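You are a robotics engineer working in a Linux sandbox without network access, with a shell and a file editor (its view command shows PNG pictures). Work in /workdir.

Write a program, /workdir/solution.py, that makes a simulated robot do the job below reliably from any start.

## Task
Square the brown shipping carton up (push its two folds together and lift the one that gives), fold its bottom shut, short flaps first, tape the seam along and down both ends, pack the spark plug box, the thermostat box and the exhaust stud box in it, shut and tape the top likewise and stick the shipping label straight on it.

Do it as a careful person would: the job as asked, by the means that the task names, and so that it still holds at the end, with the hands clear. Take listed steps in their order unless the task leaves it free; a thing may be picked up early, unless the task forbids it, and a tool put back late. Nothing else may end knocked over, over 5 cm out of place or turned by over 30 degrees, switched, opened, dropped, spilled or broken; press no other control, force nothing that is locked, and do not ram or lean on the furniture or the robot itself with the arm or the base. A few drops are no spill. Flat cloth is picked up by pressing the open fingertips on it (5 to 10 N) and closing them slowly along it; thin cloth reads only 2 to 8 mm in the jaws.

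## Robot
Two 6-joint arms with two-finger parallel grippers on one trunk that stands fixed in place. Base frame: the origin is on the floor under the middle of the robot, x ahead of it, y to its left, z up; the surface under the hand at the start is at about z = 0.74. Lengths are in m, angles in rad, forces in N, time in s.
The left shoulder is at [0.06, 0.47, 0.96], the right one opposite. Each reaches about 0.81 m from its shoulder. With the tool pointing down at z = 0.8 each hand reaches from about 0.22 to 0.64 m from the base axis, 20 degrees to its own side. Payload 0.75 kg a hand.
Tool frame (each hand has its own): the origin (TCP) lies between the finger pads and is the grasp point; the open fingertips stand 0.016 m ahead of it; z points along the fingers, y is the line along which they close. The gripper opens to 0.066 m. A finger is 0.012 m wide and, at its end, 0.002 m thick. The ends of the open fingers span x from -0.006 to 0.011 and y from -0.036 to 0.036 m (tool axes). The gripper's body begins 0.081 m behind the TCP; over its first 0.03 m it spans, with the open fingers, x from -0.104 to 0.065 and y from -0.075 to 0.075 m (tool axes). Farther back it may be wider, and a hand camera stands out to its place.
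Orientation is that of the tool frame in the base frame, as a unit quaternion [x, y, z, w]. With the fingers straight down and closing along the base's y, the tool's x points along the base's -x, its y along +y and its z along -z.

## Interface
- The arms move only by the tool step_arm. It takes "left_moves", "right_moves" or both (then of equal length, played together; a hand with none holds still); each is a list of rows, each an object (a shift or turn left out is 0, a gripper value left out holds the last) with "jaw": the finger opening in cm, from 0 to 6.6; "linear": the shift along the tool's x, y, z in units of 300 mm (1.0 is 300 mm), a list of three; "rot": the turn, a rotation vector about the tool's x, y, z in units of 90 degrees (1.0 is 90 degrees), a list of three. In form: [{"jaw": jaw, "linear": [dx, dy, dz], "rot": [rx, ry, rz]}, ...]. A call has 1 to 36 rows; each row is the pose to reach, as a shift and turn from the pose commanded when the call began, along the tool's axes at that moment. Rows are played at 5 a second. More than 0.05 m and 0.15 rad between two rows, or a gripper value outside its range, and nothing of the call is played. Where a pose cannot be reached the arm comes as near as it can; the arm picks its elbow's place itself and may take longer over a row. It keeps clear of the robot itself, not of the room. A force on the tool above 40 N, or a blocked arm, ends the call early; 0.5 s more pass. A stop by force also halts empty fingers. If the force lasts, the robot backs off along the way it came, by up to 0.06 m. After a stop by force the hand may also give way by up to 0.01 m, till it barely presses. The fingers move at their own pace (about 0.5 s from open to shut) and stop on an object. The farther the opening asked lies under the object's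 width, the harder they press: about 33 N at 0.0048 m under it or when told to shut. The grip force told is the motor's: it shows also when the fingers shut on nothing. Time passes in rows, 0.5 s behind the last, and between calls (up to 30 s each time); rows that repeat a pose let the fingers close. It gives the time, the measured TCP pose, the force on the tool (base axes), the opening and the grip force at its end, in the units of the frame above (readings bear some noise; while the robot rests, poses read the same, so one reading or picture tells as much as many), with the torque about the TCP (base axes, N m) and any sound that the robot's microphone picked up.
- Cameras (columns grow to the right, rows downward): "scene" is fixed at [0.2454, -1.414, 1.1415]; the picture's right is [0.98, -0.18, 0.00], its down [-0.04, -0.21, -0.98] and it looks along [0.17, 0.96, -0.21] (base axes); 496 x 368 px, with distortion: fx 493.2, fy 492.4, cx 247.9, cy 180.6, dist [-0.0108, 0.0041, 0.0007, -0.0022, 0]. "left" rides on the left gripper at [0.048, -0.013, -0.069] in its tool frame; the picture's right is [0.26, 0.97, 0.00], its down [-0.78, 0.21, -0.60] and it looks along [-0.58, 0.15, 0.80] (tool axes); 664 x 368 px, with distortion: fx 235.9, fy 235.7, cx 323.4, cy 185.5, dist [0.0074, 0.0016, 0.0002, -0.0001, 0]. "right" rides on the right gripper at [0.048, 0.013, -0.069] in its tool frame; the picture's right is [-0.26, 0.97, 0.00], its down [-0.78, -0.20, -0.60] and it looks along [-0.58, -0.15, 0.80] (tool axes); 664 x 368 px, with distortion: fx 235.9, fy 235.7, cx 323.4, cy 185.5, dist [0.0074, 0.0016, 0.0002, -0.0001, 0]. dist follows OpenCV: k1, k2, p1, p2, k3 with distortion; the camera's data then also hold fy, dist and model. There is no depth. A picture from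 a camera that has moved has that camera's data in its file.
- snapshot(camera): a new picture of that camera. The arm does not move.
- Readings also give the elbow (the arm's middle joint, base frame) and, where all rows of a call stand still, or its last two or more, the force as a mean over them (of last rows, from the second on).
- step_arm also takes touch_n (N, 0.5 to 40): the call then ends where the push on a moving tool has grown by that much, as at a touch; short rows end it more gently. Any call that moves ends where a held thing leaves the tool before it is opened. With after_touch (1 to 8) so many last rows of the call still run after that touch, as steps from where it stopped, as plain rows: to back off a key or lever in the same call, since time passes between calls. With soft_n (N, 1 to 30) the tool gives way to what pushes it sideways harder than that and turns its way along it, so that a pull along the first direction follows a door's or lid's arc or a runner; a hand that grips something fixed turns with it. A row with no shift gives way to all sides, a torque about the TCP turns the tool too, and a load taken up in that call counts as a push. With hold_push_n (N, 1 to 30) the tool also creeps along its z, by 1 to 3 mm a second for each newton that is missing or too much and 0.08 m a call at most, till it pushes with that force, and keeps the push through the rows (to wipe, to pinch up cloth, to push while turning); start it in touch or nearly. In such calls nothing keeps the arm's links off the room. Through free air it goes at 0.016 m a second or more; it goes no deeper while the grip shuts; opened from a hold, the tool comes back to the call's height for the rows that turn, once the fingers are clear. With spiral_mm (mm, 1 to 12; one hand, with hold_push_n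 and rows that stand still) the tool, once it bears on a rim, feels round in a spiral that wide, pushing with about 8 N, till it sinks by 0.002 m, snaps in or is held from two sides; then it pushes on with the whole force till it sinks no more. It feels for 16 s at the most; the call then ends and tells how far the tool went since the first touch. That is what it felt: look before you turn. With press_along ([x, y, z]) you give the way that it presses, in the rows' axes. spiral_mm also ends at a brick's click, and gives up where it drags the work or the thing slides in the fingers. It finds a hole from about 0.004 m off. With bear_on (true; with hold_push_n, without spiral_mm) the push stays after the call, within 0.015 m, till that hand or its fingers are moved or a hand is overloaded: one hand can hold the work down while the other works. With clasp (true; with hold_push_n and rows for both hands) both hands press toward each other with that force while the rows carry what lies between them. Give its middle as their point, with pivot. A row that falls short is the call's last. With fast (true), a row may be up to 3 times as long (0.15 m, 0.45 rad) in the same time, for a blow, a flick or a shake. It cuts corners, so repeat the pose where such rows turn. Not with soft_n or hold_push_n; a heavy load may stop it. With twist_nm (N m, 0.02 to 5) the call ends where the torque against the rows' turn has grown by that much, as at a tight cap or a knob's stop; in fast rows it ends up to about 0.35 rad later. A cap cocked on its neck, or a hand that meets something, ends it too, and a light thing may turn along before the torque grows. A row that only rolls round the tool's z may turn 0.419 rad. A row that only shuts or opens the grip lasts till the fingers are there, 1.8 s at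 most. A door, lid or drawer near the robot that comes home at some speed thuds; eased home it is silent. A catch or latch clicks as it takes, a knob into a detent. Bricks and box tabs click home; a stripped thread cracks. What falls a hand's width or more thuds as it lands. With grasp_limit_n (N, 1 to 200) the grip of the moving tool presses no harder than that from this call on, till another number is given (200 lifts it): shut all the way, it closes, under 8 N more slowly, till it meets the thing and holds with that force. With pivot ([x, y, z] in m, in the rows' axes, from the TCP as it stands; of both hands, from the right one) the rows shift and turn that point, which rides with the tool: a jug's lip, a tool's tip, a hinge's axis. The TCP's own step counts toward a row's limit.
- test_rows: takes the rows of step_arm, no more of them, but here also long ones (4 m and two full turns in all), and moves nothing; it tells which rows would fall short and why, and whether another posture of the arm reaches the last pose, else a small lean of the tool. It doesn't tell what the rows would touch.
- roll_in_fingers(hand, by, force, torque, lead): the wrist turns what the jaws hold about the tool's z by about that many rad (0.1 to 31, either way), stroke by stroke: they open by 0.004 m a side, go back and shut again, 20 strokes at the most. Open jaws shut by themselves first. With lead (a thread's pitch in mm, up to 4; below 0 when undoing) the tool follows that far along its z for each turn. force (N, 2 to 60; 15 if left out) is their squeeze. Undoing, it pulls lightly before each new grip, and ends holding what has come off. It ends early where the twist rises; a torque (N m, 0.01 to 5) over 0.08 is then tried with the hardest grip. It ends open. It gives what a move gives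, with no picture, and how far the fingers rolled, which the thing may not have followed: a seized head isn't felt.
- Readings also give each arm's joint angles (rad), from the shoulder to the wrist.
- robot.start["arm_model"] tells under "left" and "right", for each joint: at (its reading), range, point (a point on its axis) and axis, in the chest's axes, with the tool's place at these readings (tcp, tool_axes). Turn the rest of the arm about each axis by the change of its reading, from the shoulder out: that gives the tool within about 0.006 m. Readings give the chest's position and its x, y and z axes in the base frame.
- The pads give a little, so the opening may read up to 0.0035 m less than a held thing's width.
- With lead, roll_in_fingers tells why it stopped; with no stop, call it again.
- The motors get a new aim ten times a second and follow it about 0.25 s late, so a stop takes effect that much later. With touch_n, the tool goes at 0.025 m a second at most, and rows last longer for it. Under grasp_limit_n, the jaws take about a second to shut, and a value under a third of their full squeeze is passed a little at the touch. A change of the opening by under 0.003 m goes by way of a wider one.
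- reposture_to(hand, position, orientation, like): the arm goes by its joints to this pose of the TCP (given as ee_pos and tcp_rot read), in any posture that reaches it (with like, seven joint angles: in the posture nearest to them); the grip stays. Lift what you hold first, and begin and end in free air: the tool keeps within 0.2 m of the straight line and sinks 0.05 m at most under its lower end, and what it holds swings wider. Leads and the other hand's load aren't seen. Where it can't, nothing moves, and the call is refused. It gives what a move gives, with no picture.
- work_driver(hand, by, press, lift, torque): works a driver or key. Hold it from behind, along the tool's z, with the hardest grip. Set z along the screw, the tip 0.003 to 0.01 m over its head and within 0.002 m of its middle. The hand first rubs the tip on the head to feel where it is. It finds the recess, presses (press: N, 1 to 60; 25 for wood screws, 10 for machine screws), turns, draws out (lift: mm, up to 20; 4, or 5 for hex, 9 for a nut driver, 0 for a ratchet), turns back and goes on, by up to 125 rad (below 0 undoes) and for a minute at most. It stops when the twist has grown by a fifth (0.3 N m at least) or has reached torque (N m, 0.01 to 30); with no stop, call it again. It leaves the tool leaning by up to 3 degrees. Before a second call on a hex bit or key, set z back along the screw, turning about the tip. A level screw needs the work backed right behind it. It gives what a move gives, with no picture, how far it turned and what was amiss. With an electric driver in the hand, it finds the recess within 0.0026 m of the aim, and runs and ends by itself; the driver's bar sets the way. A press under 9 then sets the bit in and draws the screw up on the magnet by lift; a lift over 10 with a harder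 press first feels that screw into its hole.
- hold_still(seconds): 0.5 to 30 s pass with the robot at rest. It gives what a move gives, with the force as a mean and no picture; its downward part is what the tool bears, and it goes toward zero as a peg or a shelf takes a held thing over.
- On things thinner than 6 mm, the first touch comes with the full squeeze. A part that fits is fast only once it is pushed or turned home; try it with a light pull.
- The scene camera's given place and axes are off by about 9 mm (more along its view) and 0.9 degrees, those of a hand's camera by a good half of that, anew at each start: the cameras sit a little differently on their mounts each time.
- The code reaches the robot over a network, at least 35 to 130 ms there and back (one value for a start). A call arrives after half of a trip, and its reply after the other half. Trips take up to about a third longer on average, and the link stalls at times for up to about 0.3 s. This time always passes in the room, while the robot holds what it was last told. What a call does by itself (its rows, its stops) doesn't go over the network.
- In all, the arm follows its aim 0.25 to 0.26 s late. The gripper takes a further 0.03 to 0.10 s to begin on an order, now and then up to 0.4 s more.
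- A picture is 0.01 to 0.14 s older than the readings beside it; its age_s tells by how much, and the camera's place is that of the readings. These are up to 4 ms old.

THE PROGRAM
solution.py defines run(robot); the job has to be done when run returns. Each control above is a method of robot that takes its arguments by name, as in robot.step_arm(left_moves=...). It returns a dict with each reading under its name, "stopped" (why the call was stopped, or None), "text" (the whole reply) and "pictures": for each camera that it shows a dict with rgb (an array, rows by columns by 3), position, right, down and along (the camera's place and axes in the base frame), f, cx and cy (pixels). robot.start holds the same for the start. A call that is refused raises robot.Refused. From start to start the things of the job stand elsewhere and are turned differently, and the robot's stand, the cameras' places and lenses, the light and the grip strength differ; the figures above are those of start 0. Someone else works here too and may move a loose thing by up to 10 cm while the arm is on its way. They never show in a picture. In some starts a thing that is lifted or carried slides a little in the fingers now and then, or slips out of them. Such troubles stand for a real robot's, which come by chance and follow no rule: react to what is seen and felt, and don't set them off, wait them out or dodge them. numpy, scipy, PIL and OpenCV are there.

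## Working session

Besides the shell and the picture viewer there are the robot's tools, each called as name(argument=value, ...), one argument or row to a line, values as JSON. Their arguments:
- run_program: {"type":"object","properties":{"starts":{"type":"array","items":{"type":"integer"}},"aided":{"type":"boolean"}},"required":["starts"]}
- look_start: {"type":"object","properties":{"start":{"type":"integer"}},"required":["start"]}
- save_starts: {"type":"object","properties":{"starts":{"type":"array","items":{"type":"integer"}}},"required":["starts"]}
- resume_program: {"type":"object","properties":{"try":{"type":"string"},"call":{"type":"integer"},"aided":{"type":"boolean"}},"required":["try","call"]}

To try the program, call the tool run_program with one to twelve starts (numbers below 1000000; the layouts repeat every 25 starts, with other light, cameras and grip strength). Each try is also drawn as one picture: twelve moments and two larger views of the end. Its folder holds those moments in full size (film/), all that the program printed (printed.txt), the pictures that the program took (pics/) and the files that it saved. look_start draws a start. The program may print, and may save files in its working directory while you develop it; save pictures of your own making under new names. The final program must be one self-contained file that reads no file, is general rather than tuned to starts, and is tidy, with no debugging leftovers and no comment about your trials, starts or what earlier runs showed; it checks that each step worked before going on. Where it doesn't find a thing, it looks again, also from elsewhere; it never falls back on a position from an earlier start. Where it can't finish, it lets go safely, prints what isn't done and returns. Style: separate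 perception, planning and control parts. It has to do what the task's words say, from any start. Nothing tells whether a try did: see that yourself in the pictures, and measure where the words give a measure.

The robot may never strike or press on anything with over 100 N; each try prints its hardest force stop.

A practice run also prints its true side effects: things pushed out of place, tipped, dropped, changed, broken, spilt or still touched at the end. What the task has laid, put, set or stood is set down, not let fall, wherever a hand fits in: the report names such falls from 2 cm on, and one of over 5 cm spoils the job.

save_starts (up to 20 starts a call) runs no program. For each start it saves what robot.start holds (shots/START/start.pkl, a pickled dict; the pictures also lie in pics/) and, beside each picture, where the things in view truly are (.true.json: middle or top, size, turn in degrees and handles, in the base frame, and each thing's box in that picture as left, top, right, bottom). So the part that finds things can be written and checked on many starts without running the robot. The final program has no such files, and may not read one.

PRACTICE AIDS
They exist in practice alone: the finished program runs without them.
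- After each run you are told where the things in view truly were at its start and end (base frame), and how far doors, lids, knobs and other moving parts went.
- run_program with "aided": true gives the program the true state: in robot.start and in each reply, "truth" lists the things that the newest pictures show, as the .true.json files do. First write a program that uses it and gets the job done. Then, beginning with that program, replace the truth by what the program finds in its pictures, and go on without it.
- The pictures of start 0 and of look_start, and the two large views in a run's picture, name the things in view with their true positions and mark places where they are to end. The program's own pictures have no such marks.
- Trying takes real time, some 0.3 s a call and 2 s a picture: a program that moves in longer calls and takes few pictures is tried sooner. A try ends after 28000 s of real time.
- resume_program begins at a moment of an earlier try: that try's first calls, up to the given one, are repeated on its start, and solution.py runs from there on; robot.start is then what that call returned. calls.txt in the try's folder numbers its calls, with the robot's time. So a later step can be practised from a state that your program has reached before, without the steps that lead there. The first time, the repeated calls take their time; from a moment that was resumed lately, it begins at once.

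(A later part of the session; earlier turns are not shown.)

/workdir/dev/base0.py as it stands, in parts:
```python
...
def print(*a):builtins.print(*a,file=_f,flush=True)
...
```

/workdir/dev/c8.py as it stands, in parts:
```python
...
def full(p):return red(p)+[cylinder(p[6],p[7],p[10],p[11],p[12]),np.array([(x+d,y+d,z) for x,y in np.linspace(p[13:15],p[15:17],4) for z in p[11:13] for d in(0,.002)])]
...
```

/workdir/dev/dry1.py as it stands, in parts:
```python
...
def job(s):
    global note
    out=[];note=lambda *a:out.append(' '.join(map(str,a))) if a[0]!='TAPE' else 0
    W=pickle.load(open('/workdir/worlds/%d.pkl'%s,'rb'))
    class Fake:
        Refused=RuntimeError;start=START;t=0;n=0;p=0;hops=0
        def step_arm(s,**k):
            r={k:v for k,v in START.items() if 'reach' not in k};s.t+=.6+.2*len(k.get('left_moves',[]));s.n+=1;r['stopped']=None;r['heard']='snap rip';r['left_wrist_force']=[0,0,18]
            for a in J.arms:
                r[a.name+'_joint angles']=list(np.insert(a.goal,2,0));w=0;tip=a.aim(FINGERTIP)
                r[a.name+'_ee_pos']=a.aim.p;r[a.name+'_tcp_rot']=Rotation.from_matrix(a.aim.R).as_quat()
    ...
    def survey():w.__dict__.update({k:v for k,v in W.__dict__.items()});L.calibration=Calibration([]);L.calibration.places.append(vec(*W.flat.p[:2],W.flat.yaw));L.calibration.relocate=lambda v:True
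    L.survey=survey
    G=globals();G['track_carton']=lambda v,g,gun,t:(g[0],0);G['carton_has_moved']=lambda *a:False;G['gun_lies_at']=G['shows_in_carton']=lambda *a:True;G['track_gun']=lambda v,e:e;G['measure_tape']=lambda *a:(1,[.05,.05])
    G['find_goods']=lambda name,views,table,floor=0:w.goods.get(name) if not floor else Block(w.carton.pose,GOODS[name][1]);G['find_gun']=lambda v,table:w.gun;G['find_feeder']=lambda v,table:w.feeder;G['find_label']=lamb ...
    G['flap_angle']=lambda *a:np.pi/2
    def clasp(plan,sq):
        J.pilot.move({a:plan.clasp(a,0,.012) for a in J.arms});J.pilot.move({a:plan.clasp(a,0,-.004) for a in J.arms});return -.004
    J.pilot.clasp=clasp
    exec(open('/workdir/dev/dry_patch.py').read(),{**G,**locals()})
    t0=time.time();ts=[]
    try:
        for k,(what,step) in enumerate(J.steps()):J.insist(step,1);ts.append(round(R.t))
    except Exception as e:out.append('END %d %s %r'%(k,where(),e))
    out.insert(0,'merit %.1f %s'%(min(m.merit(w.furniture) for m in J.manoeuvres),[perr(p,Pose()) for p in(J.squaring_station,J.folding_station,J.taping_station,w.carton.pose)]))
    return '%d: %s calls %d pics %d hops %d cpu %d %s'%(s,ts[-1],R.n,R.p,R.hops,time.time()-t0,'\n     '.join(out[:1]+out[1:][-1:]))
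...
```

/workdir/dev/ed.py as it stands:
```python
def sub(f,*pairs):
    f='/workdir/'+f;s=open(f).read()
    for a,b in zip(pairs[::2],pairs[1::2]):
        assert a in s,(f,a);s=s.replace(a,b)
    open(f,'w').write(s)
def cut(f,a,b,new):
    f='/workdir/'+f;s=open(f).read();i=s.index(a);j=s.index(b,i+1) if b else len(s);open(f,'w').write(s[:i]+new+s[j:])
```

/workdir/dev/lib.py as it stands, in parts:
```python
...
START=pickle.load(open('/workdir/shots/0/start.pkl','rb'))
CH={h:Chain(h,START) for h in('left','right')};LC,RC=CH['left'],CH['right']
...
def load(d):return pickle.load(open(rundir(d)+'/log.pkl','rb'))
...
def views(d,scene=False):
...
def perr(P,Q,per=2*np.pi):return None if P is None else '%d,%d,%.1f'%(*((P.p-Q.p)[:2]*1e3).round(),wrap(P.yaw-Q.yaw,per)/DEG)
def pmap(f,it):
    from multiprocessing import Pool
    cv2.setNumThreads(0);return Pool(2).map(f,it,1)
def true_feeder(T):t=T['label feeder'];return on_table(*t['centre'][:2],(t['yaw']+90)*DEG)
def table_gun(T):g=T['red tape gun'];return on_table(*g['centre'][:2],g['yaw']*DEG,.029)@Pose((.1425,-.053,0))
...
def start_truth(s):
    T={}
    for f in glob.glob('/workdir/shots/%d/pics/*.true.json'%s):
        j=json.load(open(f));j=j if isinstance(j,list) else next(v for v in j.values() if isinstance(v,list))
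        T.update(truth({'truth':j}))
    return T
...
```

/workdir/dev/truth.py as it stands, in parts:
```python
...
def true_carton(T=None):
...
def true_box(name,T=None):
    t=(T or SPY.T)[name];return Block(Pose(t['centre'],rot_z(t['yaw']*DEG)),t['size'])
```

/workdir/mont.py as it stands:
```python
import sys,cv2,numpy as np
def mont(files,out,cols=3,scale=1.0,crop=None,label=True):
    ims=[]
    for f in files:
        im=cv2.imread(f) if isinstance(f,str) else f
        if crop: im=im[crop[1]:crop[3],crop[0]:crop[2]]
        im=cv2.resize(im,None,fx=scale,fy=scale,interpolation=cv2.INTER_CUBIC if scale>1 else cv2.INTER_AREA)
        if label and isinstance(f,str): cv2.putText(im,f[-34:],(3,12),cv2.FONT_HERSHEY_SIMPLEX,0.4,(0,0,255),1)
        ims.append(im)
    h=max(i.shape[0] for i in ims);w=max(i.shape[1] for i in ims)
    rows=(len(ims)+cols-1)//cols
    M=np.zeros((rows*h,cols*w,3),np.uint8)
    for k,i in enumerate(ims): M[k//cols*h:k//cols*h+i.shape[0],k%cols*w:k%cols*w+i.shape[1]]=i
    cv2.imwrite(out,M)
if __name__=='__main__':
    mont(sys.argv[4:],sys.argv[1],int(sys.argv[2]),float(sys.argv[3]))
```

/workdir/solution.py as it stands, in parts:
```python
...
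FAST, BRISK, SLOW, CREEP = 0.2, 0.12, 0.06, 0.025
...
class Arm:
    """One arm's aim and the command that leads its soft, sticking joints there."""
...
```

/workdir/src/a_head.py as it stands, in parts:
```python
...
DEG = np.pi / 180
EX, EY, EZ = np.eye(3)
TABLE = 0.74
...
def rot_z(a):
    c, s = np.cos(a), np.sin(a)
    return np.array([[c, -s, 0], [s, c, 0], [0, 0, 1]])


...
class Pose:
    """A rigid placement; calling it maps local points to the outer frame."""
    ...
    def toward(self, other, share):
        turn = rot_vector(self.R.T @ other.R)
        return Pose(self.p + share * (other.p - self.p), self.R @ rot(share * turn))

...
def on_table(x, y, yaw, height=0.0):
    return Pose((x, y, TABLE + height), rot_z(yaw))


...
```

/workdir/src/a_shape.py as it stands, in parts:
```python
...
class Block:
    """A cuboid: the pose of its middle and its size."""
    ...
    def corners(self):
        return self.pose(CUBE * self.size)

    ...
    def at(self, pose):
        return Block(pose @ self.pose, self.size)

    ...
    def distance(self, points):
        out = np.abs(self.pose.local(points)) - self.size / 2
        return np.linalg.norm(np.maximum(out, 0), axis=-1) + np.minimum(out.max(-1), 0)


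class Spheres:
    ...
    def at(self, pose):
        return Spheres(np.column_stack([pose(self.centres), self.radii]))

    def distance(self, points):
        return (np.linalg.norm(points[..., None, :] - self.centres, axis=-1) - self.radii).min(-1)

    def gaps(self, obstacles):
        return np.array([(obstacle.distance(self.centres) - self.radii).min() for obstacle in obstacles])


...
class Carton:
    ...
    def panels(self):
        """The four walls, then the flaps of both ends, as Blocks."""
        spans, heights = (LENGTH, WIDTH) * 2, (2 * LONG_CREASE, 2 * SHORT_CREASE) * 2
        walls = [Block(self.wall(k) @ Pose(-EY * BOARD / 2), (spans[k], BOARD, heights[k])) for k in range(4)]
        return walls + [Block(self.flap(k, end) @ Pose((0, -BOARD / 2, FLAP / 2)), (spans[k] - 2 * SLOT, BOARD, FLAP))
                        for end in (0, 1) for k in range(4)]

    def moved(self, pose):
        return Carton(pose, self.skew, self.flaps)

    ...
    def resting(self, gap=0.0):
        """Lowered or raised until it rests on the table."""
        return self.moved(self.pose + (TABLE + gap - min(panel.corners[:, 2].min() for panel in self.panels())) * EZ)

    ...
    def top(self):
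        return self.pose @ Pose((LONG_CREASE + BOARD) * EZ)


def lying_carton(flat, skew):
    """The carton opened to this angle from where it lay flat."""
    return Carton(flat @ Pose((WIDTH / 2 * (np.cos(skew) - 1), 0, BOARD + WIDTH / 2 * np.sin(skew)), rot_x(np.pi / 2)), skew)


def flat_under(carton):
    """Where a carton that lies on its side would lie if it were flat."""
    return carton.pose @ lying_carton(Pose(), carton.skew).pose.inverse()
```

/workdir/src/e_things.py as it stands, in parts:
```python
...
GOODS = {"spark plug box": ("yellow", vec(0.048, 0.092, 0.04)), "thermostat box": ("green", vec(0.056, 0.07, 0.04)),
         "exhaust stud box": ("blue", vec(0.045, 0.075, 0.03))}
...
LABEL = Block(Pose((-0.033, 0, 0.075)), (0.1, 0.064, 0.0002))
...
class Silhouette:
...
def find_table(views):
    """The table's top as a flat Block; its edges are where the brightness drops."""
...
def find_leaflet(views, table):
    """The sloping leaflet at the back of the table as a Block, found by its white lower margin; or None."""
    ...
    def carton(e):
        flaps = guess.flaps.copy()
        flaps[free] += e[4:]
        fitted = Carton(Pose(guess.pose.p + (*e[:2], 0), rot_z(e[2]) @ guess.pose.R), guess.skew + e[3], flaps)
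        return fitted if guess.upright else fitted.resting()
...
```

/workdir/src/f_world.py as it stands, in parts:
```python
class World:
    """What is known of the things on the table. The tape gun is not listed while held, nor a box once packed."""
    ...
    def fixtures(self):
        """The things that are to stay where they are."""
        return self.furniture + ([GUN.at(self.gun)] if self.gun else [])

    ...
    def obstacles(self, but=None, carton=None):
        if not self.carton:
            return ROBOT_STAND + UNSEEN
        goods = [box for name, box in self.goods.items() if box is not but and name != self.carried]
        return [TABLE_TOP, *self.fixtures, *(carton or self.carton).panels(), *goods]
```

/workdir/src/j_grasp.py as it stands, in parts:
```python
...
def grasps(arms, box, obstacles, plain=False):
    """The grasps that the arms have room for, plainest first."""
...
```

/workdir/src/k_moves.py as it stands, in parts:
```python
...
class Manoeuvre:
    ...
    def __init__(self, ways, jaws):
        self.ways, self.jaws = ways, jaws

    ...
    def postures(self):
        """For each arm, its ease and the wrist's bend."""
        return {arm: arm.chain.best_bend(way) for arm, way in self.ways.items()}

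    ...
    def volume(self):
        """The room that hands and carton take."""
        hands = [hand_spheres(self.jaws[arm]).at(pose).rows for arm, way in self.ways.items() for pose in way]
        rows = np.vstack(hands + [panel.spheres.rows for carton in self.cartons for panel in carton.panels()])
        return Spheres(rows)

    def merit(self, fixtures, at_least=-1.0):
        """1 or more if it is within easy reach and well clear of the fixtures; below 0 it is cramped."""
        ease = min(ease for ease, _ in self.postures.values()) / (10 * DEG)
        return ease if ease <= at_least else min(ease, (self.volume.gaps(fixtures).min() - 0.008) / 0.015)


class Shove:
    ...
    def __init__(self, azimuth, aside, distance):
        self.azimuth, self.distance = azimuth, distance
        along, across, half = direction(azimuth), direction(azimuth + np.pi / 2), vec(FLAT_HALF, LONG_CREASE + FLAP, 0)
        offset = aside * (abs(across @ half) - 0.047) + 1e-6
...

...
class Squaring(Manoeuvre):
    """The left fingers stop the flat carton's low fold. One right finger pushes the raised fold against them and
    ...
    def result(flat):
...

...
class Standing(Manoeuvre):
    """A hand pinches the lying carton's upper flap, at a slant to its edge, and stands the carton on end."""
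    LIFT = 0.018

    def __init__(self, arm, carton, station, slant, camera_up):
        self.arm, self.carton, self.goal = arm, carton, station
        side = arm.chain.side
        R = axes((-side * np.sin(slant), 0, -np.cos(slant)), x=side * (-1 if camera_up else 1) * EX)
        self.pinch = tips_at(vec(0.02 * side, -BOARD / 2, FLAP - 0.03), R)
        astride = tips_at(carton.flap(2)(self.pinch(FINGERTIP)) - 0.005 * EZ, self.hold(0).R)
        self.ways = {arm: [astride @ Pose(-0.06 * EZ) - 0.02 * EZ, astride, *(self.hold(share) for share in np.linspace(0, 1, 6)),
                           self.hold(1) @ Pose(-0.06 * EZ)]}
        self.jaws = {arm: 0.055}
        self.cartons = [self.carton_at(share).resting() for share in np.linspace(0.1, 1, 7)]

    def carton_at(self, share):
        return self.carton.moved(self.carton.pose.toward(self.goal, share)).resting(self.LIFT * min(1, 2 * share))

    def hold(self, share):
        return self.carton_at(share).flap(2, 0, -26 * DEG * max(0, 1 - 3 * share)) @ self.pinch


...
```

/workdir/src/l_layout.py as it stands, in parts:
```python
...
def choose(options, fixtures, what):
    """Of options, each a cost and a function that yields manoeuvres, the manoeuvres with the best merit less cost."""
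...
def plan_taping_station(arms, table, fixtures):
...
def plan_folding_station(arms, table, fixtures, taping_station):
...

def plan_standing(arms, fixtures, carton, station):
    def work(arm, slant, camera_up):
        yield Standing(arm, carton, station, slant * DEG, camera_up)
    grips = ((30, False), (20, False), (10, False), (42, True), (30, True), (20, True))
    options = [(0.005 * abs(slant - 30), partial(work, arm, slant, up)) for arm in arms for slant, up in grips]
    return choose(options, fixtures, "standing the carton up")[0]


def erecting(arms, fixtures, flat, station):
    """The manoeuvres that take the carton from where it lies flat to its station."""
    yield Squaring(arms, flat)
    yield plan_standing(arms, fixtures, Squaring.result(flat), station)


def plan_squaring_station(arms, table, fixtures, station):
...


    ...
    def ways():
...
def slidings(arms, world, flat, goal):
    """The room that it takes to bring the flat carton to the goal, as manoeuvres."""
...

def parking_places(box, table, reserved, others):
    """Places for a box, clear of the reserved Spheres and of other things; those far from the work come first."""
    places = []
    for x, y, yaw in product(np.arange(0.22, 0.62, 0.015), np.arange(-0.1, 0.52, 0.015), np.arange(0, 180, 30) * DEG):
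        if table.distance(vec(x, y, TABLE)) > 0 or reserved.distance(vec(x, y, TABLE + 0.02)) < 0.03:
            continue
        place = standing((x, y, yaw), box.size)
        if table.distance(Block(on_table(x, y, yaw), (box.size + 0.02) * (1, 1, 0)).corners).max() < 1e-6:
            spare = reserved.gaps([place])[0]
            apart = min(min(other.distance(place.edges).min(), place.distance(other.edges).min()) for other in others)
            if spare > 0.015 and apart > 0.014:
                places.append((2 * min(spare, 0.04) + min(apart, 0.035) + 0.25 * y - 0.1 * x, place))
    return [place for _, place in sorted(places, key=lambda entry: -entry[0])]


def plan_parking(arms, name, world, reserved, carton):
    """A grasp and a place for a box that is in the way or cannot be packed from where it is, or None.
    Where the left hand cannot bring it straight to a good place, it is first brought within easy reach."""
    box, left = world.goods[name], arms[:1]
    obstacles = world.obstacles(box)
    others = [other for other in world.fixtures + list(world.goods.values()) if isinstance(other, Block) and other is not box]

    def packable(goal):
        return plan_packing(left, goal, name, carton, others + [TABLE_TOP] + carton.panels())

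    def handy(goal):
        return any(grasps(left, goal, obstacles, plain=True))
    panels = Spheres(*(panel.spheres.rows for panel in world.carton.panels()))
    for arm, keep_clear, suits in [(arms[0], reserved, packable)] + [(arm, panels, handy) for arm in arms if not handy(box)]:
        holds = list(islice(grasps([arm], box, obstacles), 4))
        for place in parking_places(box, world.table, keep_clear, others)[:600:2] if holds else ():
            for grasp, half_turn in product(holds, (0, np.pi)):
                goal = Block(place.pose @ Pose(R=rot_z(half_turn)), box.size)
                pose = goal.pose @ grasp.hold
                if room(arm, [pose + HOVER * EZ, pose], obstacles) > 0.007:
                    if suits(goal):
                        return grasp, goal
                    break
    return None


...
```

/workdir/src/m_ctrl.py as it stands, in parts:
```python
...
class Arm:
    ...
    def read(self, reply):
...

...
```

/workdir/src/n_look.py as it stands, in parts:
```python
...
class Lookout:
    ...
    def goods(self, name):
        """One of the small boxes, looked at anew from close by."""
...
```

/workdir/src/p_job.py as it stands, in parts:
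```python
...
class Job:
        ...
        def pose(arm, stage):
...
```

```bash
cd /workdir; export OMP_NUM_THREADS=1; ls runs/046_start12 dev; cat > /tmp/a.py <<'E'
exec(open('/workdir/dev/lib.py').read())
for s in (0,4,7):
    W=pickle.load(open('/workdir/worlds/%d.pkl'%s,'rb'));print(s,W.table.pose.p,W.table.size,W.leaflet.pose.p,W.leaflet.pose.yaw/DEG)
    T=start_truth(s);print({k:(np.round(v['centre'],3).tolist(),v['yaw']) for k,v in T.items() if 'flap' not in k and 'wall' not in k and 'centre' in v})
E
python3 /tmp/a.py; grep -l "worlds" dev/*.py
```

```text
dev:
an.py
base0.py
c1.py
c2.py
c3.py
c4.py
c5.py
c6.py
c7.py
c8.py
cal1.py
cal2.py
col.py
dry.py
dry0.py
dry1.py
dry_patch.py
e1.py
e2.py
e3.py
ed.py
exp.py
fing.py
fit0.py
gs.py
harness.py
harness_old.py
hv.py
ident.py
ident2.py
kin.py
kp.py
kp2.py
lg.py
lib.py
old1.py
old2.py
old3.py
t1.py
t10.py
t11.py
t12.py
t13.py
t2.py
t3.py
t4.py
t5.py
t6.py
t7.py
t8.py
t9.py
tq.py
truth.py
w1.py
w2.py
w3.py

runs/046_start12:
calls.txt
film
film.png
log.pkl
out.txt
pics
printed.txt
solution.py
0 [ 0.57 -0.25  0.74] [0.66 1.26 0.  ] [ 0.7717 -0.3682  0.8549] 9.0
{'carton': ([0.437, -0.207, 0.742], -77.0), 'spark plug box': ([0.338, 0.032, 0.76], 40.0), 'thermostat box': ([0.354, 0.176, 0.76], -137.0), 'exhaust stud box': ([0.534, 0.161, 0.755], 66.0), 'shipping label': ([0.582, -0.001, 0.815], -63.0), 'label feeder': ([0.611, 0.014, 0.777], -63.0)}
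4 [ 0.525  -0.2025  0.74  ] [0.66  1.255 0.   ] [ 0.764  -0.252   0.8549] 0.0
{'carton': ([0.476, -0.172, 0.742], -87.0), 'spark plug box': ([0.452, 0.231, 0.76], -10.0), 'thermostat box': ([0.55, -0.018, 0.76], -78.0), 'exhaust stud box': ([0.444, 0.059, 0.755], -145.0), 'shipping label': ([0.533, 0.13, 0.815], -90.0), 'label feeder': ([0.566, 0.13, 0.777], -90.0)}
7 [ 0.52 -0.2   0.74] [0.66 1.26 0.  ] [ 0.705  -0.306   0.8549] 0.0
{'carton': ([0.382, -0.135, 0.742], -87.0), 'spark plug box': ([0.347, 0.096, 0.76], -70.0), 'thermostat box': ([0.418, 0.202, 0.76], 133.0), 'exhaust stud box': ([0.591, -0.047, 0.755], -95.0), 'shipping label': ([0.529, 0.14, 0.815], -89.0), 'label feeder': ([0.562, 0.141, 0.777], -89.0)}
dev/dry1.py
dev/w1.py
dev/w2.py
```

```bash
cd /workdir; export OMP_NUM_THREADS=1; cat > /tmp/a.py <<'E'
exec(open('/workdir/dev/lib.py').read())
def f(s):
    V=views('046_start%d'%s)[:18];T=V[-1].T;W=World()
    W.table=find_table(V);W.leaflet=find_leaflet(V,W.table);W.gun=table_gun(T);W.feeder=true_feeder(T)
    W.goods={n:Block(true_box(n,T).pose,GOODS[n][1]) for n in GOODS};F=flat_under(true_carton(T));W.flat=on_table(*F.p[:2],F.yaw);W.carton=lying_carton(W.flat,2*DEG)
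    pickle.dump(W,open('/workdir/worlds/%d.pkl'%s,'wb'));return s,perr(W.flat,Pose()),perr(W.feeder,Pose()),W.leaflet and perr(W.leaflet.pose,Pose())
print(*pmap(f,range(12,24)),sep='\n')
E
python3 /tmp/a.py; cat > dev/top.py <<'E'
def topview(W,rows=(),extra=(),S=800):
    im=np.full((int(.62*S),int(1.0*S),3),255,np.uint8);px=lambda P:np.round(np.c_[.55-np.atleast_2d(P)[:,1],.75-np.atleast_2d(P)[:,0]]*S).astype(np.int32)
    for r in rows:cv2.circle(im,tuple(map(int,px(r[:3])[0])),max(1,int(r[3]*S)),(200,200,255),-1)
    for b,c in [(W.table,(0,0,0))]+[(b,(90,90,90)) for b in W.furniture]+list(zip(W.goods.values(),((0,200,220),(0,160,0),(255,0,0))))+[(b,(0,90,160)) for b in W.carton.panels()]+[(b,(255,0,255)) for b in extra]:cv2.polylines(im,[cv2.convexHull(px(b.corners))],True,c,1)
    return im
E
cat > /tmp/b.py <<'E'
exec(open('/workdir/dev/lib.py').read());exec(open('/workdir/dev/top.py').read())
def f(s):
    w=World();w.__dict__.update(pickle.load(open('/workdir/worlds/%d.pkl'%s,'rb')).__dict__);arms=[Arm(n,START) for n in CH]
    B,t=plan_taping_station(arms,w.table,w.furniture);A,fo=plan_folding_station(arms,w.table,w.fixtures,B);F,sq=plan_squaring_station(arms,w.table,w.fixtures,A)
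    M=t+fo+sq+list(slidings(arms,w,w.flat,F));print(s,[(type(m).__name__,round(float(m.merit(w.furniture)),1)) for m in M])
    rows=np.vstack([m.volume.rows for m in M]);return topview(w,rows[rows[:,2]-rows[:,3]<TABLE+.075])
cv2.imwrite('v/a.png',np.hstack(pmap(f,(4,7))))
E
python3 /tmp/b.py
```

```text
4 [('Taping', 0.3), ('Manoeuvre', 0.5), ('Clasping', 0.8), ('Taping', 0.7), ('Manoeuvre', 0.4), ('Clasping', 0.2), ('LongFolding', 0.3), ('Splaying', 0.3), ('ShortFolding', 1.6), ('ShortFolding', 2.3), ('LongFolding', 0.7), ('Clasping', 0.8), ('Clasping', 1.4), ('Squaring', 0.9), ('Standing', 0.6), ('Manoeuvre', 0.9), ('Manoeuvre', 0.8)]
7 [('Taping', 0.3), ('Manoeuvre', 0.6), ('Clasping', 0.8), ('Taping', 0.7), ('Manoeuvre', 0.4), ('Clasping', 0.2), ('LongFolding', 0.3), ('Splaying', 0.3), ('ShortFolding', 1.6), ('ShortFolding', 2.3), ('LongFolding', 0.7), ('Clasping', 0.8), ('Clasping', 1.4), ('Squaring', 1.1), ('Standing', 0.6), ('Manoeuvre', 1.4)]multiprocessing.pool.RemoteTraceback: 
"""
Traceback (most recent call last):
  File "/tmp/a.py", line 3, in f
    V=views('046_start%d'%s)[:18];T=V[-1].T;W=World()
      ~~~~~^^^^^^^^^^^^^^^^^
  File "<string>", line 18, in views
  File "<string>", line 10, in load
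FileNotFoundError: [Errno 2] No such file or directory: '/workdir/runs/046_start14/log.pkl'
"""

The above exception was the direct cause of the following exception:

Traceback (most recent call last):
  File "/tmp/a.py", line 7, in <module>
    print(*pmap(f,range(12,24)),sep='\n')
           ~~~~^^^^^^^^^^^^^^^^
  File "<string>", line 63, in pmap
FileNotFoundError: [Errno 2] No such file or directory: '/workdir/runs/046_start14/log.pkl'
```

View /workdir/v/a.png

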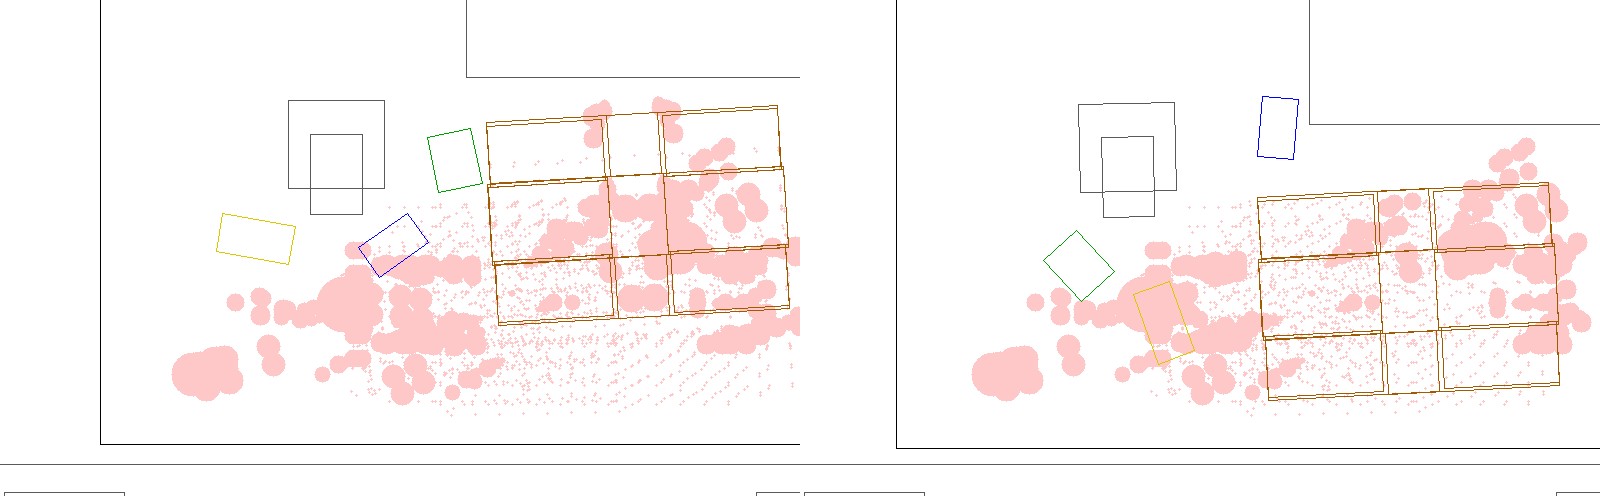

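```bash
cd /workdir; export OMP_NUM_THREADS=1; ls worlds | wc -l; ls runs/046_start*/log.pkl | tr '\n' ' '; grep -h survey runs/046_start*/out.txt | cut -c1-200 | head -3; cat > /tmp/b.py <<'E'
exec(open('/workdir/dev/lib.py').read());exec(open('/workdir/dev/top.py').read())
def f(a):
    s,n=a
    w=World();w.__dict__.update(pickle.load(open('/workdir/worlds/%d.pkl'%s,'rb')).__dict__);arms=[Arm(n,START) for n in CH]
    box=w.goods[n];w.goods={n:box};ob=w.obstacles(box)
    for arm in arms:
        for o in (ob,ob[:5]+ob[6:],ob[:1]):
            g=list(grasps([arm],box,o));print(s,arm.name,len(o),len(g),[np.round(x.way,2).tolist() for x in g[:3]])
pmap(f,((4,'thermostat box'),(7,'exhaust stud box')))
E
python3 /tmp/b.py; cat src/b_kin.py | sed -n 40,90p
```

```text
23
runs/046_start12/log.pkl runs/046_start13/log.pkl runs/046_start15/log.pkl runs/046_start16/log.pkl runs/046_start17/log.pkl runs/046_start18/log.pkl runs/046_start19/log.pkl runs/046_start20/log.pkl runs/046_start21/log.pkl runs/046_start22/log.pkl runs/046_start23/log.pkl [37 66s] survey flat (378,-215,746 -61) -1,1,0.2 gun 0,4,0.7 feeder -1,3,1.1 -2,2,0.1 0,1,1.8 -1,2,0.1 st (390,-180,740 -90) (375,0,740 -67) (380,-170,740 -63)
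[33 57s] survey flat (450,-177,746 -58) -1,1,0.3 gun -1,2,-0.0 feeder -1,2,-0.3 -1,2,-0.1 -1,1,-0.2 1,0,-0.0 st (390,-180,740 -90) (360,0,740 -75) (380,-170,740 -63)
[33 62s] survey flat (404,-174,746 -72) 0,0,-0.2 gun -2,0,-0.0 feeder -3,2,-0.9 1,1,-0.7 0,2,0.7 1,0,1.1 st (390,-160,740 -90) (375,0,740 -67) (380,-170,740 -63)
4 left 20 0 []
4 left 19 0 []
4 left 1 0 []
4 right 20 68 [[0.0, 0.59, 0.0, 0.0, 0.0], [3.14, -0.59, 0.0, 0.0, 0.0], [0.0, 0.73, 0.0, 0.0, 0.0]]
4 right 19 68 [[0.0, 0.59, 0.0, 0.0, 0.0], [3.14, -0.59, 0.0, 0.0, 0.0], [0.0, 0.73, 0.0, 0.0, 0.0]]
4 right 1 74 [[0.0, 0.59, 0.0, 0.0, 0.0], [3.14, -0.59, 0.0, 0.0, 0.0], [0.0, 0.73, 0.0, 0.0, 0.0]]
7 left 20 0 []
7 left 19 0 []
7 left 1 0 []
7 right 20 48 [[0.0, 0.73, 0.0, 0.21, 0.0], [3.14, -0.73, 0.0, 0.21, 0.0], [0.0, 0.73, 0.0, 0.0, 0.17]]
7 right 19 48 [[0.0, 0.73, 0.0, 0.21, 0.0], [3.14, -0.73, 0.0, 0.21, 0.0], [0.0, 0.73, 0.0, 0.0, 0.17]]
7 right 1 85 [[0.0, 0.73, 0.0, 0.21, 0.0], [3.14, -0.73, 0.0, 0.21, 0.0], [0.0, 0.73, 0.0, 0.0, 0.17]]
        return m @ elbow + s, m @ wrist + s, Pose(m @ (wrist + R[:, 2] * HAND) + s, m @ R @ m)

    def tool(self, q):
        return self.links(q)[2]

    def solve(self, pose, bend=1):
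        """Joint angles for a tool pose with the wrist bent this way (1 or -1), or None."""
        R = self.mirror @ pose.R @ self.mirror
        w = self.mirror @ (pose.p - self.shoulder - self.errors[12:]) - R[:, 2] * HAND
        out, upper = np.hypot(w[0], w[1]), np.linalg.norm(UPPER_ARM)
        span = np.hypot(out, w[2])
        if not 0.1 < span < upper + FOREARM - 0.004:
            return None
        rise = np.arctan2(w[2], out) + np.arccos((upper**2 + span**2 - FOREARM**2) / (2 * upper * span))
        dip = np.arctan2(upper * np.sin(rise) - w[2], out - upper * np.cos(rise))
        lean = np.arctan2(UPPER_ARM[2], UPPER_ARM[0]) - rise
        W = (rot_z(heading(w)) @ rot_y(dip)).T @ R @ rot_y(-np.pi / 2)
        q = vec(heading(w), lean, dip + np.pi / 2 - lean, np.arctan2(bend * W[1, 0], -bend * W[2, 0]),
                bend * np.arccos(np.clip(W[0, 0], -1, 1)), np.arctan2(bend * W[0, 1], bend * W[0, 2]))
        return q if (q > self.low).all() and (q < self.high).all() else None

    def ease(self, poses, bend):
        """How far the arm stays from a stretched elbow, a straight wrist and its limits on a way through poses."""
        way = [self.solve(pose, bend) for pose in poses]
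        if len(poses) > 1 and all(q is not None for q in way):
            way += [self.solve(a.toward(b, 0.5), bend) for a, b in zip(poses, poses[1:])]
            way[::2], way[1::2] = way[:len(poses)], way[len(poses):]
        if any(q is None for q in way) or np.abs(np.diff(way, axis=0)).max(initial=0) > 1.3:
            return -np.inf
        way = np.array(way)
        return min(way[:, 2].min() - 55 * DEG, np.abs(way[:, 4]).min() - 8 * DEG,
                   (way - self.low).min(), (self.high - way).min())

    def best_bend(self, poses, present=1):
        """The ease of a way through poses, and the wrist's bend that gives it."""
        kept, other = self.ease(poses, present), self.ease(poses, -present)
        return (kept, present) if kept > min(other, 8 * DEG) - 3 * DEG else (other, -present)

    def mount(self, errors=None):
        e = self.errors if errors is None else errors
        nominal = CAMERA_MOUNT[self.name]
        return Pose(nominal.p + e[6:9], rot(e[9:12]) @ nominal.R)

    def camera(self, reading, errors=None):
        e = self.errors if errors is None else errors
        return self.tool(reading + e[:6]) @ self.mount(e) + (e - self.errors)[12:]
```

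```bash
cd /workdir; export OMP_NUM_THREADS=1; cat > /tmp/e.py <<'E'
exec(open('/workdir/dev/ed.py').read())
sub('src/l_layout.py','def parking_places(box, table, reserved, others):','def parking_places(box, table, reserved, others, side):',
'those far from the work come first','the roomy ones to this side come first','+ 0.25 * y - 0.1 * x','+ 0.25 * side * y - 0.1 * x',
'''        for place in parking_places(box, world.table, keep_clear, others)[:600:2] if holds else ():
''','''        places = parking_places(box, world.table, keep_clear, others, arm.chain.side) if holds else []
        for place in places[:600:2] + places[600::5]:
''')
sub('dev/dry1.py',"    exec(open('/workdir/dev/dry_patch.py')","""    roll0=J.roll
    def roll(plan,st,speed=CREEP):
        x,z=roll0(plan,[(124 if st is plan.UP else -124 if l>40 and z<-10 and x>-130 else x,z,l) for x,z,l in st],speed);return x,z
    J.roll=roll
    exec(open('/workdir/dev/dry_patch.py')""","[perr(p,Pose()) for p in(J.squaring_station,J.folding_station,J.taping_station,w.carton.pose)]","' '.join(perr(p,Pose())[:-2] for p in(J.squaring_station,J.folding_station,J.taping_station,w.carton.pose))","'\\n     '.join","' '.join")
E
python3 /tmp/e.py; time python3 dev/dry1.py
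```

```text
0: 718 calls 298 pics 78 hops 2 cpu 22 merit 0.2 390,-160,-90 360,20,-75 380,-170,-63 360,80,-90
1: 656 calls 264 pics 71 hops 0 cpu 16 merit 0.2 370,-180,-90 360,0,-75 380,-170,-63 380,-170,-63
2: 695 calls 279 pics 73 hops 0 cpu 19 merit 0.2 390,-180,-90 360,20,-75 380,-170,-63 380,-170,-63
3: 715 calls 286 pics 76 hops 0 cpu 16 merit -0.0 390,-180,-90 390,0,-67 400,-155,-63 400,-155,-63
4: 719 calls 293 pics 78 hops 0 cpu 19 merit 0.2 370,-180,-90 360,0,-75 380,-170,-63 380,-170,-63
5: 689 calls 278 pics 73 hops 0 cpu 17 merit 0.2 390,-180,-90 360,20,-75 380,-170,-63 380,-170,-63
6: 761 calls 308 pics 84 hops 0 cpu 20 merit 0.1 350,-180,-84 360,0,-75 380,-170,-63 360,80,-90
7: 695 calls 288 pics 75 hops 0 cpu 17 merit 0.2 370,-180,-90 360,0,-75 380,-170,-63 380,-170,-63
8: 686 calls 285 pics 73 hops 4 cpu 15 merit 0.2 390,-160,-90 360,20,-75 380,-170,-63 380,-170,-63
9: 704 calls 278 pics 73 hops 0 cpu 16 merit 0.2 390,-180,-90 360,20,-75 380,-170,-63 380,-170,-63
10: 715 calls 291 pics 75 hops 0 cpu 18 merit 0.2 390,-180,-90 360,20,-75 380,-170,-63 380,-170,-63
11: 698 calls 283 pics 73 hops 3 cpu 15 merit 0.2 350,-200,-90 360,0,-75 360,-170,-63 360,-170,-63
12: 708 calls 288 pics 75 hops 0 cpu 19 merit 0.2 390,-180,-90 360,20,-75 380,-170,-63 380,-170,-63
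13: 689 calls 278 pics 73 hops 0 cpu 16 merit 0.2 390,-180,-90 360,20,-75 380,-170,-63 380,-170,-63
15: 715 calls 291 pics 76 hops 4 cpu 16 merit -0.4 350,-180,-90 360,0,-75 360,-155,-59 360,-155,-59
16: 676 calls 276 pics 73 hops 0 cpu 16 merit 0.2 370,-180,-90 360,0,-75 380,-170,-63 380,-170,-63
17: 677 calls 276 pics 73 hops 0 cpu 16 merit 0.2 390,-180,-90 360,20,-75 380,-170,-63 380,-170,-63
18: 682 calls 278 pics 73 hops 0 cpu 16 merit 0.2 390,-180,-90 360,20,-75 380,-170,-63 380,-170,-63
19: 707 calls 288 pics 75 hops 0 cpu 20 merit 0.2 390,-180,-90 360,20,-75 380,-170,-63 380,-170,-63
20: 689 calls 287 pics 75 hops 0 cpu 18 merit 0.2 370,-180,-90 360,0,-75 380,-170,-63 380,-170,-63
21: 720 calls 291 pics 76 hops 4 cpu 17 merit 0.1 350,-160,-84 360,0,-75 360,-155,-59 360,-155,-59
22: 736 calls 300 pics 81 hops 0 cpu 22 merit 0.2 390,-180,-90 360,20,-75 380,-170,-63 380,-170,-63
23: 671 calls 279 pics 74 hops 4 cpu 14 merit 0.2 350,-160,-90 360,0,-75 380,-170,-63 380,-170,-63
real	3m30.141s
user	6m49.926s
sys	0m0.439s
```

```bash
cd /workdir; export OMP_NUM_THREADS=1; cat > /tmp/b.py <<'E'
exec(open('/workdir/dev/lib.py').read());exec(open('/workdir/dev/top.py').read())
def f(s):
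    w=World();w.__dict__.update(pickle.load(open('/workdir/worlds/%d.pkl'%s,'rb')).__dict__);arms=[Arm(n,START) for n in CH]
    B,t=plan_taping_station(arms,w.table,w.furniture);A,fo=plan_folding_station(arms,w.table,w.fixtures,B);F,sq=plan_squaring_station(arms,w.table,w.fixtures,A)
    M=t+fo+sq;print(s,[perr(p,Pose()) for p in (F,A,B)],*['%s e%d g%d@%d'%(type(m).__name__[:6],min(e for e,_ in m.postures.values())/DEG,m.volume.gaps(w.furniture).min()*1e3,m.volume.gaps(w.furniture).argmin()) for m in M if m.merit(w.furniture)<.6 or m is M[-1]])
    rows=np.vstack([m.volume.rows for m in M]);return topview(w,rows[rows[:,2]-rows[:,3]<TABLE+.075],S=500)
cv2.imwrite('v/a.png',np.hstack(pmap(f,list(map(int,sys.argv[1:])))))
E
python3 /tmp/b.py 15 3 21; grep -A3 pinched runs/047_start*/out.txt | cut -c1-170 | head -20
```

```text
15 ['350,-180,-90.0', '360,0,-75.0', '360,-155,-59.0'] Taping e1 g18@0 Manoeu e16 g9@4 Claspi e10 g14@0 Claspi e1 g58@0 LongFo e2 g19@4 Splayi e20 g13@4 Claspi e10 g14@0 Claspi e2 g12@4 Squari e17 g2@4 Standi e11 g1@4
3 ['390,-180,-90.0', '390,0,-67.0', '400,-155,-63.0'] Taping e1 g21@0 Manoeu e5 g124@4 Taping e0 g92@0 Manoeu e2 g150@4 Claspi e4 g104@0 Standi e9 g20@0
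21 ['350,-160,-84.0', '360,0,-75.0', '360,-155,-59.0'] Taping e1 g18@0 Claspi e10 g14@0 Claspi e1 g58@0 LongFo e2 g39@4 Splayi e20 g13@4 Claspi e10 g14@0 Claspi e2 g28@4 Standi e11 g9@4
runs/047_start13/out.txt:[119 205s] pinched left 0.0035 (388,-154,820 -91) t85 sk72 fl 0,0,-14,0 l lag -2,0,0 F 1,-8,-5 r lag 1,-3,-1 F -6,-1,-4
runs/047_start13/out.txt-[121 211s] stood (360,23,868 -75) t1 sk72 fl 0,0,0,0 l lag 0,-1,-1 F 3,-3,7 r lag 1,-3,-1 F -5,0,-2
runs/047_start13/out.txt-[126 217s] carton (360,21,866 -75) t0 sk72 fl 0,0,0,0 err 1,-1,0.4 sk 0 fl 0,1,-1,0
runs/047_start13/out.txt-[126 217s] DONE stand the carton up cpu 1
--
runs/047_start15/out.txt:[126 235s] pinched left 0.0036 (340,-125,818 -86) t84 sk62 fl 0,0,-13,0 l lag 2,2,1 F 0,-11,-5 r lag -1,4,-1 F -10,-2,-8
runs/047_start15/out.txt-[128 241s] stood (388,15,880 -78) t21 sk77 fl 0,0,-14,0 l lag -2,8,-36 F 6,-7,25 r lag -2,3,-2 F -5,-1,-4
runs/047_start15/out.txt-[133 247s] carton (310,-22,856 -79) t69 sk68 fl 2,0,-7,-1 err 10,-14,1.6 sk 8 fl -10,0,10,-2
runs/047_start15/out.txt-[133 247s] TROUBLE the carton does not stand stand_up:2378
--
runs/047_start19/out.txt:[152 261s] pinched left 0.0043 (380,-148,831 -91) t78 sk64 fl 1,0,-7,0 l lag 0,2,-15 F 2,-2,-6 r lag -1,5,0 F -7,-2,-4
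runs/047_start19/out.txt-[154 268s] stood (378,2,872 -67) t3 sk69 fl 1,0,-1,0 l lag 0,0,-8 F -2,2,2 r lag -1,5,0 F -5,0,-3
runs/047_start19/out.txt-[159 273s] carton (380,1,866 -67) t0 sk69 fl 1,0,-1,0 err 2,-2,0.6 sk 1 fl -1,1,1,1
runs/047_start19/out.txt-[159 273s] DONE stand the carton up cpu 1
--
runs/047_start2/out.txt:[117 197s] pinched left 0.0033 (385,-151,820 -92) t84 sk67 fl 0,0,-14,0 l lag 1,3,-4 F 1,0,-6 r lag -1,3,2 F -9,-3,-8
runs/047_start2/out.txt-[119 203s] stood (362,21,868 -74) t1 sk69 fl 0,0,-1,0 l lag -1,0,-1 F 2,-2,6 r lag -2,3,1 F -6,-2,-5
runs/047_start2/out.txt-[124 209s] carton (362,21,866 -74) t0 sk69 fl 0,0,-1,0 err 3,0,0.0 sk 0 fl 0,0,-1,1
runs/047_start2/out.txt-[124 209s] DONE stand the carton up cpu 1
```

View /workdir/v/a.png

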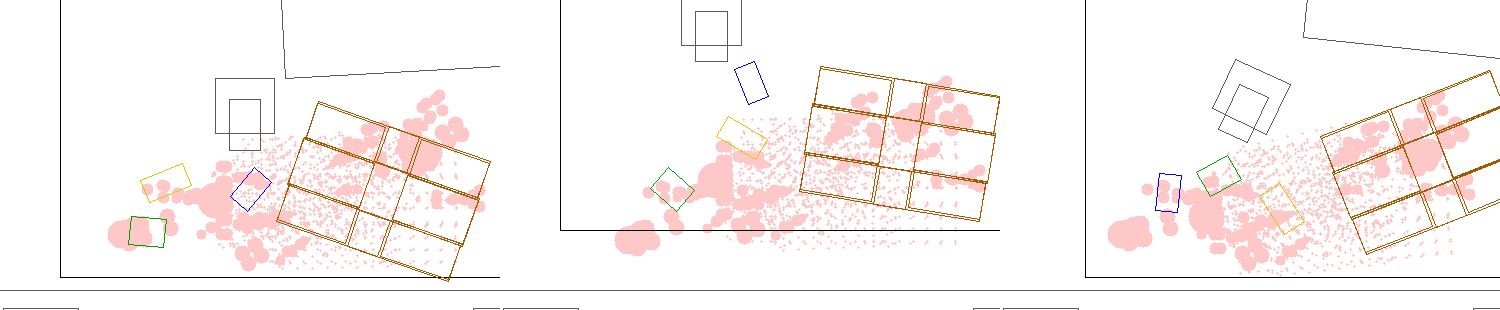

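```bash
cd /workdir; export OMP_NUM_THREADS=1; cat > /tmp/e.py <<'E'
exec(open('/workdir/dev/ed.py').read())
sub('src/k_moves.py','''at a slant to its edge, and stands the carton on end."""''','''at a slant to its edge, and stands the carton on end.
    The greater the delay, the later in its swing is the carton taken over to the station."""''',
'''    def __init__(self, arm, carton, station, slant, camera_up):
        self.arm, self.carton, self.goal = arm, carton, station
''','''    def __init__(self, arm, carton, station, slant, camera_up, delay):
        self.arm, self.carton, self.goal, self.delay = arm, carton, station, delay
''','''        self.cartons = [self.carton_at(share).resting() for share in np.linspace(0.1, 1, 7)]
''','''        self.cartons = [self.carton_at(share, sag).resting() for share in np.linspace(0.2, 1, 5) for sag in (0.15, 0)]
''')
cut('src/k_moves.py','    def carton_at(','    def hold(','''    def carton_at(self, share, sag=0.0):
        start = self.carton.pose
        pose = Pose(start.toward(self.goal, share ** self.delay).p, start.toward(self.goal, share - sag).R)
        return self.carton.moved(pose).resting(self.LIFT * min(1, 2 * share))

''')
cut('src/l_layout.py','def plan_standing(','def erecting','''def plan_standing(arms, fixtures, carton, station):
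    """A Standing that ends at the station or, where that is cramped, short of it."""
    def work(arm, slant, camera_up, delay, short):
        yield Standing(arm, carton, station @ Pose(short * EX), slant * DEG, camera_up, delay)
    grips = ((30, False), (20, False), (10, False), (42, True), (30, True), (20, True))
    options = [(0.005 * abs(slant - 30) + cost, partial(work, arm, slant, up, delay, short)) for arm in arms for slant, up in grips
               for cost, delay, short in ((0, 1, 0), (0.15, 2.5, 0), (0.3, 2.5, 0.025), (0.5, 2.5, 0.06))]
    return choose(options, fixtures, "standing the carton up")[0]


''')
sub('../tmp/b.py',"or m is M[-1]])","or m is M[-1]],M[-1].arm.name,M[-1].delay,perr(M[-1].goal,A),time.process_time())")
E
python3 /tmp/e.py; python3 /tmp/b.py 15 3 21 11 6 23
```

```text
15 ['350,-180,-90.0', '360,0,-75.0', '360,-155,-59.0'] Taping e1 g18@0 Manoeu e16 g9@4 Claspi e10 g14@0 Claspi e1 g58@0 LongFo e2 g19@4 Splayi e20 g13@4 Claspi e10 g14@0 Claspi e2 g12@4 Squari e17 g2@4 Standi e11 g3@4 left 1 0,0,0.0 9.183246142
21 ['350,-160,-84.0', '360,0,-75.0', '360,-155,-59.0'] Taping e1 g18@0 Claspi e10 g14@0 Claspi e1 g58@0 LongFo e2 g39@4 Splayi e20 g13@4 Claspi e10 g14@0 Claspi e2 g28@4 Standi e5 g8@4 left 2.5 0,0,0.0 22.606025547
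23 ['350,-160,-90.0', '360,0,-75.0', '380,-170,-63.0'] Taping e2 g18@0 Manoeu e4 g174@3 Claspi e2 g86@0 LongFo e2 g44@0 Standi e11 g17@0 left 1 0,0,0.0 27.158045047
3 ['390,-180,-90.0', '390,0,-67.0', '400,-155,-63.0'] Taping e1 g21@0 Manoeu e5 g124@4 Taping e0 g92@0 Manoeu e2 g150@4 Claspi e4 g104@0 Standi e9 g20@0 left 1 0,0,0.0 9.273380001
11 ['350,-160,-84.0', '360,0,-75.0', '360,-170,-63.0'] Taping e3 g18@0 Claspi e1 g70@0 LongFo e2 g44@0 Splayi e20 g13@4 Standi e5 g17@0 left 2.5 0,0,0.0 19.086067004
6 ['350,-180,-96.0', '360,0,-75.0', '380,-170,-63.0'] Taping e2 g18@0 Manoeu e4 g103@3 Claspi e2 g71@4 LongFo e2 g37@4 Splayi e20 g13@4 Standi e11 g13@4 left 1 0,0,0.0 35.16934889
```

```bash
cd /workdir; export OMP_NUM_THREADS=1; cat > /tmp/c.py <<'E'
exec(open('/workdir/dev/lib.py').read())
w=World();w.__dict__.update(pickle.load(open('/workdir/worlds/15.pkl','rb')).__dict__);arms=[Arm(n,START) for n in CH]
A=on_table(.36,0,-75*DEG);L=LABEL.at(w.feeder);print(L.corners[::2,:2].ravel(),perr(w.gun,Pose()))
def near(m):r=m.volume.rows;g=L.distance(r[:,:3])-r[:,3];return (r[g.argmin()]*1e3).round(),round(g.min()*1e3),'e',round(max(-99,min(e for e,_ in m.postures.values())/DEG)),'fix',round(m.volume.gaps(w.fixtures[:4]+w.fixtures[5:]).min()*1e3)
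for F in (on_table(.35,-.18,-90*DEG),on_table(.35,-.2,-90*DEG),on_table(.35,-.18,-84*DEG),on_table(.35,-.2,-96*DEG)):
    print(perr(F,Pose()),*near(Squaring(arms,F)))
    for d,sh in((1,0),(2.5,0),(2.5,.06)):print('  ',d,sh,*near(Standing(arms[0],Squaring.result(F),A@Pose(sh*EX),30*DEG,False,d)))
m=Standing(arms[0],Squaring.result(F),A,30*DEG,False,1);print([(p.p.round(2),p.R[:,2].round(1)) for p in m.ways[arms[0]]][::2])
E
python3 /tmp/c.py
```

```text
[0.451 0.029 0.451 0.093 0.551 0.029 0.551 0.093] 554,-563,10.0
350,-180,-90.0 [471.  64. 811.   2.] 2 e 18 fix 6
   1 0 [446.  39. 813.   2.] 4 e 12 fix 10
   2.5 0 [459.  41. 821.   2.] 4 e 3 fix 13
   2.5 0.06 [444.  40. 824.   2.] 10 e -13 fix 9
350,-200,-90.0 [471.  44. 811.   2.] 2 e 18 fix 10
   1 0 [446.  35. 813.   2.] 4 e 9 fix 10
   2.5 0 [459.  32. 821.   2.] 4 e -3 fix 14
   2.5 0.06 [444.  40. 824.   2.] 10 e -17 fix 12
350,-180,-84.0 [445.  75. 811.   2.] 5 e 11 fix 25
   1 0 [457.  80. 820.   2.] 3 e 6 fix 9
   2.5 0 [454.  46. 820.   2.] 3 e -1 fix 15
   2.5 0.06 [443.  42. 824.   2.] 10 e -14 fix 12
350,-200,-96.0 [447.  80. 811.  12.] -6 e 14 fix -13
   1 0 [449.  35. 815.   2.] 0 e 12 fix 11
   2.5 0 [464.  27. 822.   2.] 5 e 0 fix 12
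   2.5 0.06 [445.  39. 825.   2.] 9 e -15 fix 14
[(array([ 0.2 , -0.12,  0.89]), array([ 0.7, -0.6, -0.4])), (array([ 0.25, -0.16,  0.91]), array([ 0.7, -0.6, -0.4])), (array([ 0.31, -0.09,  1.02]), array([ 0.7, -0.5, -0.5])), (array([ 0.39, -0.02,  1.04]), array([ 0.4, -0.5, -0.8])), (array([0.42, 0.05, 1.05]), array([ 0.1, -0.5, -0.9]))]
```

```bash
cd /workdir; export OMP_NUM_THREADS=1; cat > /tmp/d.py <<'E'
exec(open('/tmp/c.py').read().split('for F in')[0])
for F in (on_table(.33,-.18,-90*DEG),on_table(.315,-.18,-90*DEG),on_table(.33,-.2,-84*DEG),on_table(.35,-.2,-76*DEG),on_table(.33,-.2,-76*DEG),on_table(.35,-.24,-84*DEG)):
    print(perr(F,Pose()),*near(Squaring(arms,F)))
    o=[]
    for arm,sl,up,d,G in product(arms,(10,20,30,42,55),(0,1),(1,2.5),((0,0,0),(.02,-.025,0),(0,-.025,12),(.05,-.025,12))):
        m=Standing(arm,Squaring.result(F),A@Pose((*G[:2],0),rot_z(G[2]*DEG)),sl*DEG,up,d);o.append((m.merit(w.fixtures),len(o),arm.name,sl,up,d,G,m))
    for x in sorted(o,reverse=True)[:3]:print('   ',round(x[0],2),*x[2:-1],*near(x[-1]))
E
python3 /tmp/d.py
```

```text
[0.451 0.029 0.451 0.093 0.551 0.029 0.551 0.093] 554,-563,10.0
330,-180,-90.0 [451.  64. 811.   2.] 2 e 16 fix 26
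    0.13 right 30 0 2.5 (0.02, -0.025, 0) [448.  19. 821.   2.] 10 e 2 fix 11
    0.13 left 42 0 2.5 (0.02, -0.025, 0) [448.  19. 821.   2.] 10 e 19 fix 10
    0.13 left 30 0 2.5 (0.02, -0.025, 0) [448.  19. 821.   2.] 10 e 3 fix 11
315,-180,-90.0 [436.  64. 811.   2.] 14 e 14 fix 20
    -0.27 left 42 0 1 (0, 0, 0) [455.  75. 821.   2.] 4 e 18 fix 5
    -0.27 left 30 0 1 (0, 0, 0) [455.  75. 821.   2.] 4 e 12 fix 5
    -0.47 right 30 0 1 (0.02, -0.025, 0) [448.  48. 821.   2.] 5 e 2 fix 1
330,-200,-84.0 [425.  55. 811.   2.] 24 e 9 fix 10
    -0.32 left 42 0 1 (0, 0, 0) [453.  76. 820.   2.] 3 e 12 fix 5
    -0.4 left 30 0 1 (0, 0, 0) [453.  76. 820.   2.] 3 e -4 fix 5
    -0.48 left 42 0 1 (0.02, -0.025, 0) [447.  49. 820.   2.] 5 e 12 fix 1
350,-200,-76.0 [422.  10. 804.   2.] 34 e 2 fix 0
    -0.34 right 55 1 2.5 (0.02, -0.025, 0) [445.  22. 819.   2.] 8 e 3 fix 3
    -0.34 left 42 0 2.5 (0.02, -0.025, 0) [445.  22. 819.   2.] 8 e -3 fix 3
    -0.37 right 55 1 1 (0.02, -0.025, 0) [452.  27. 819.   2.] 3 e 3 fix 2
330,-200,-76.0 [402.  10. 804.   2.] 51 e 0 fix -18
    -1.18 left 55 0 1 (0, 0, 0) [456.  76. 819.   2.] 2 e 3 fix -10
    -1.18 left 42 0 1 (0, 0, 0) [456.  76. 819.   2.] 2 e -3 fix -10
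    -1.36 left 55 0 1 (0.02, -0.025, 0) [448.  27. 819.   2.] 4 e 5 fix -12
350,-240,-84.0 [445.  15. 811.   2.] 14 e 12 fix 17
    -0.49 left 42 0 1 (0.05, -0.025, 12) [442.  29. 822.   2.] 9 e -5 fix 10
    -0.49 left 42 0 1 (0, -0.025, 12) [442.  40. 824.   2.] 11 e -5 fix 9
    -0.49 left 42 0 1 (0.02, -0.025, 0) [451.  41. 820.   2.] 3 e -5 fix 10
```

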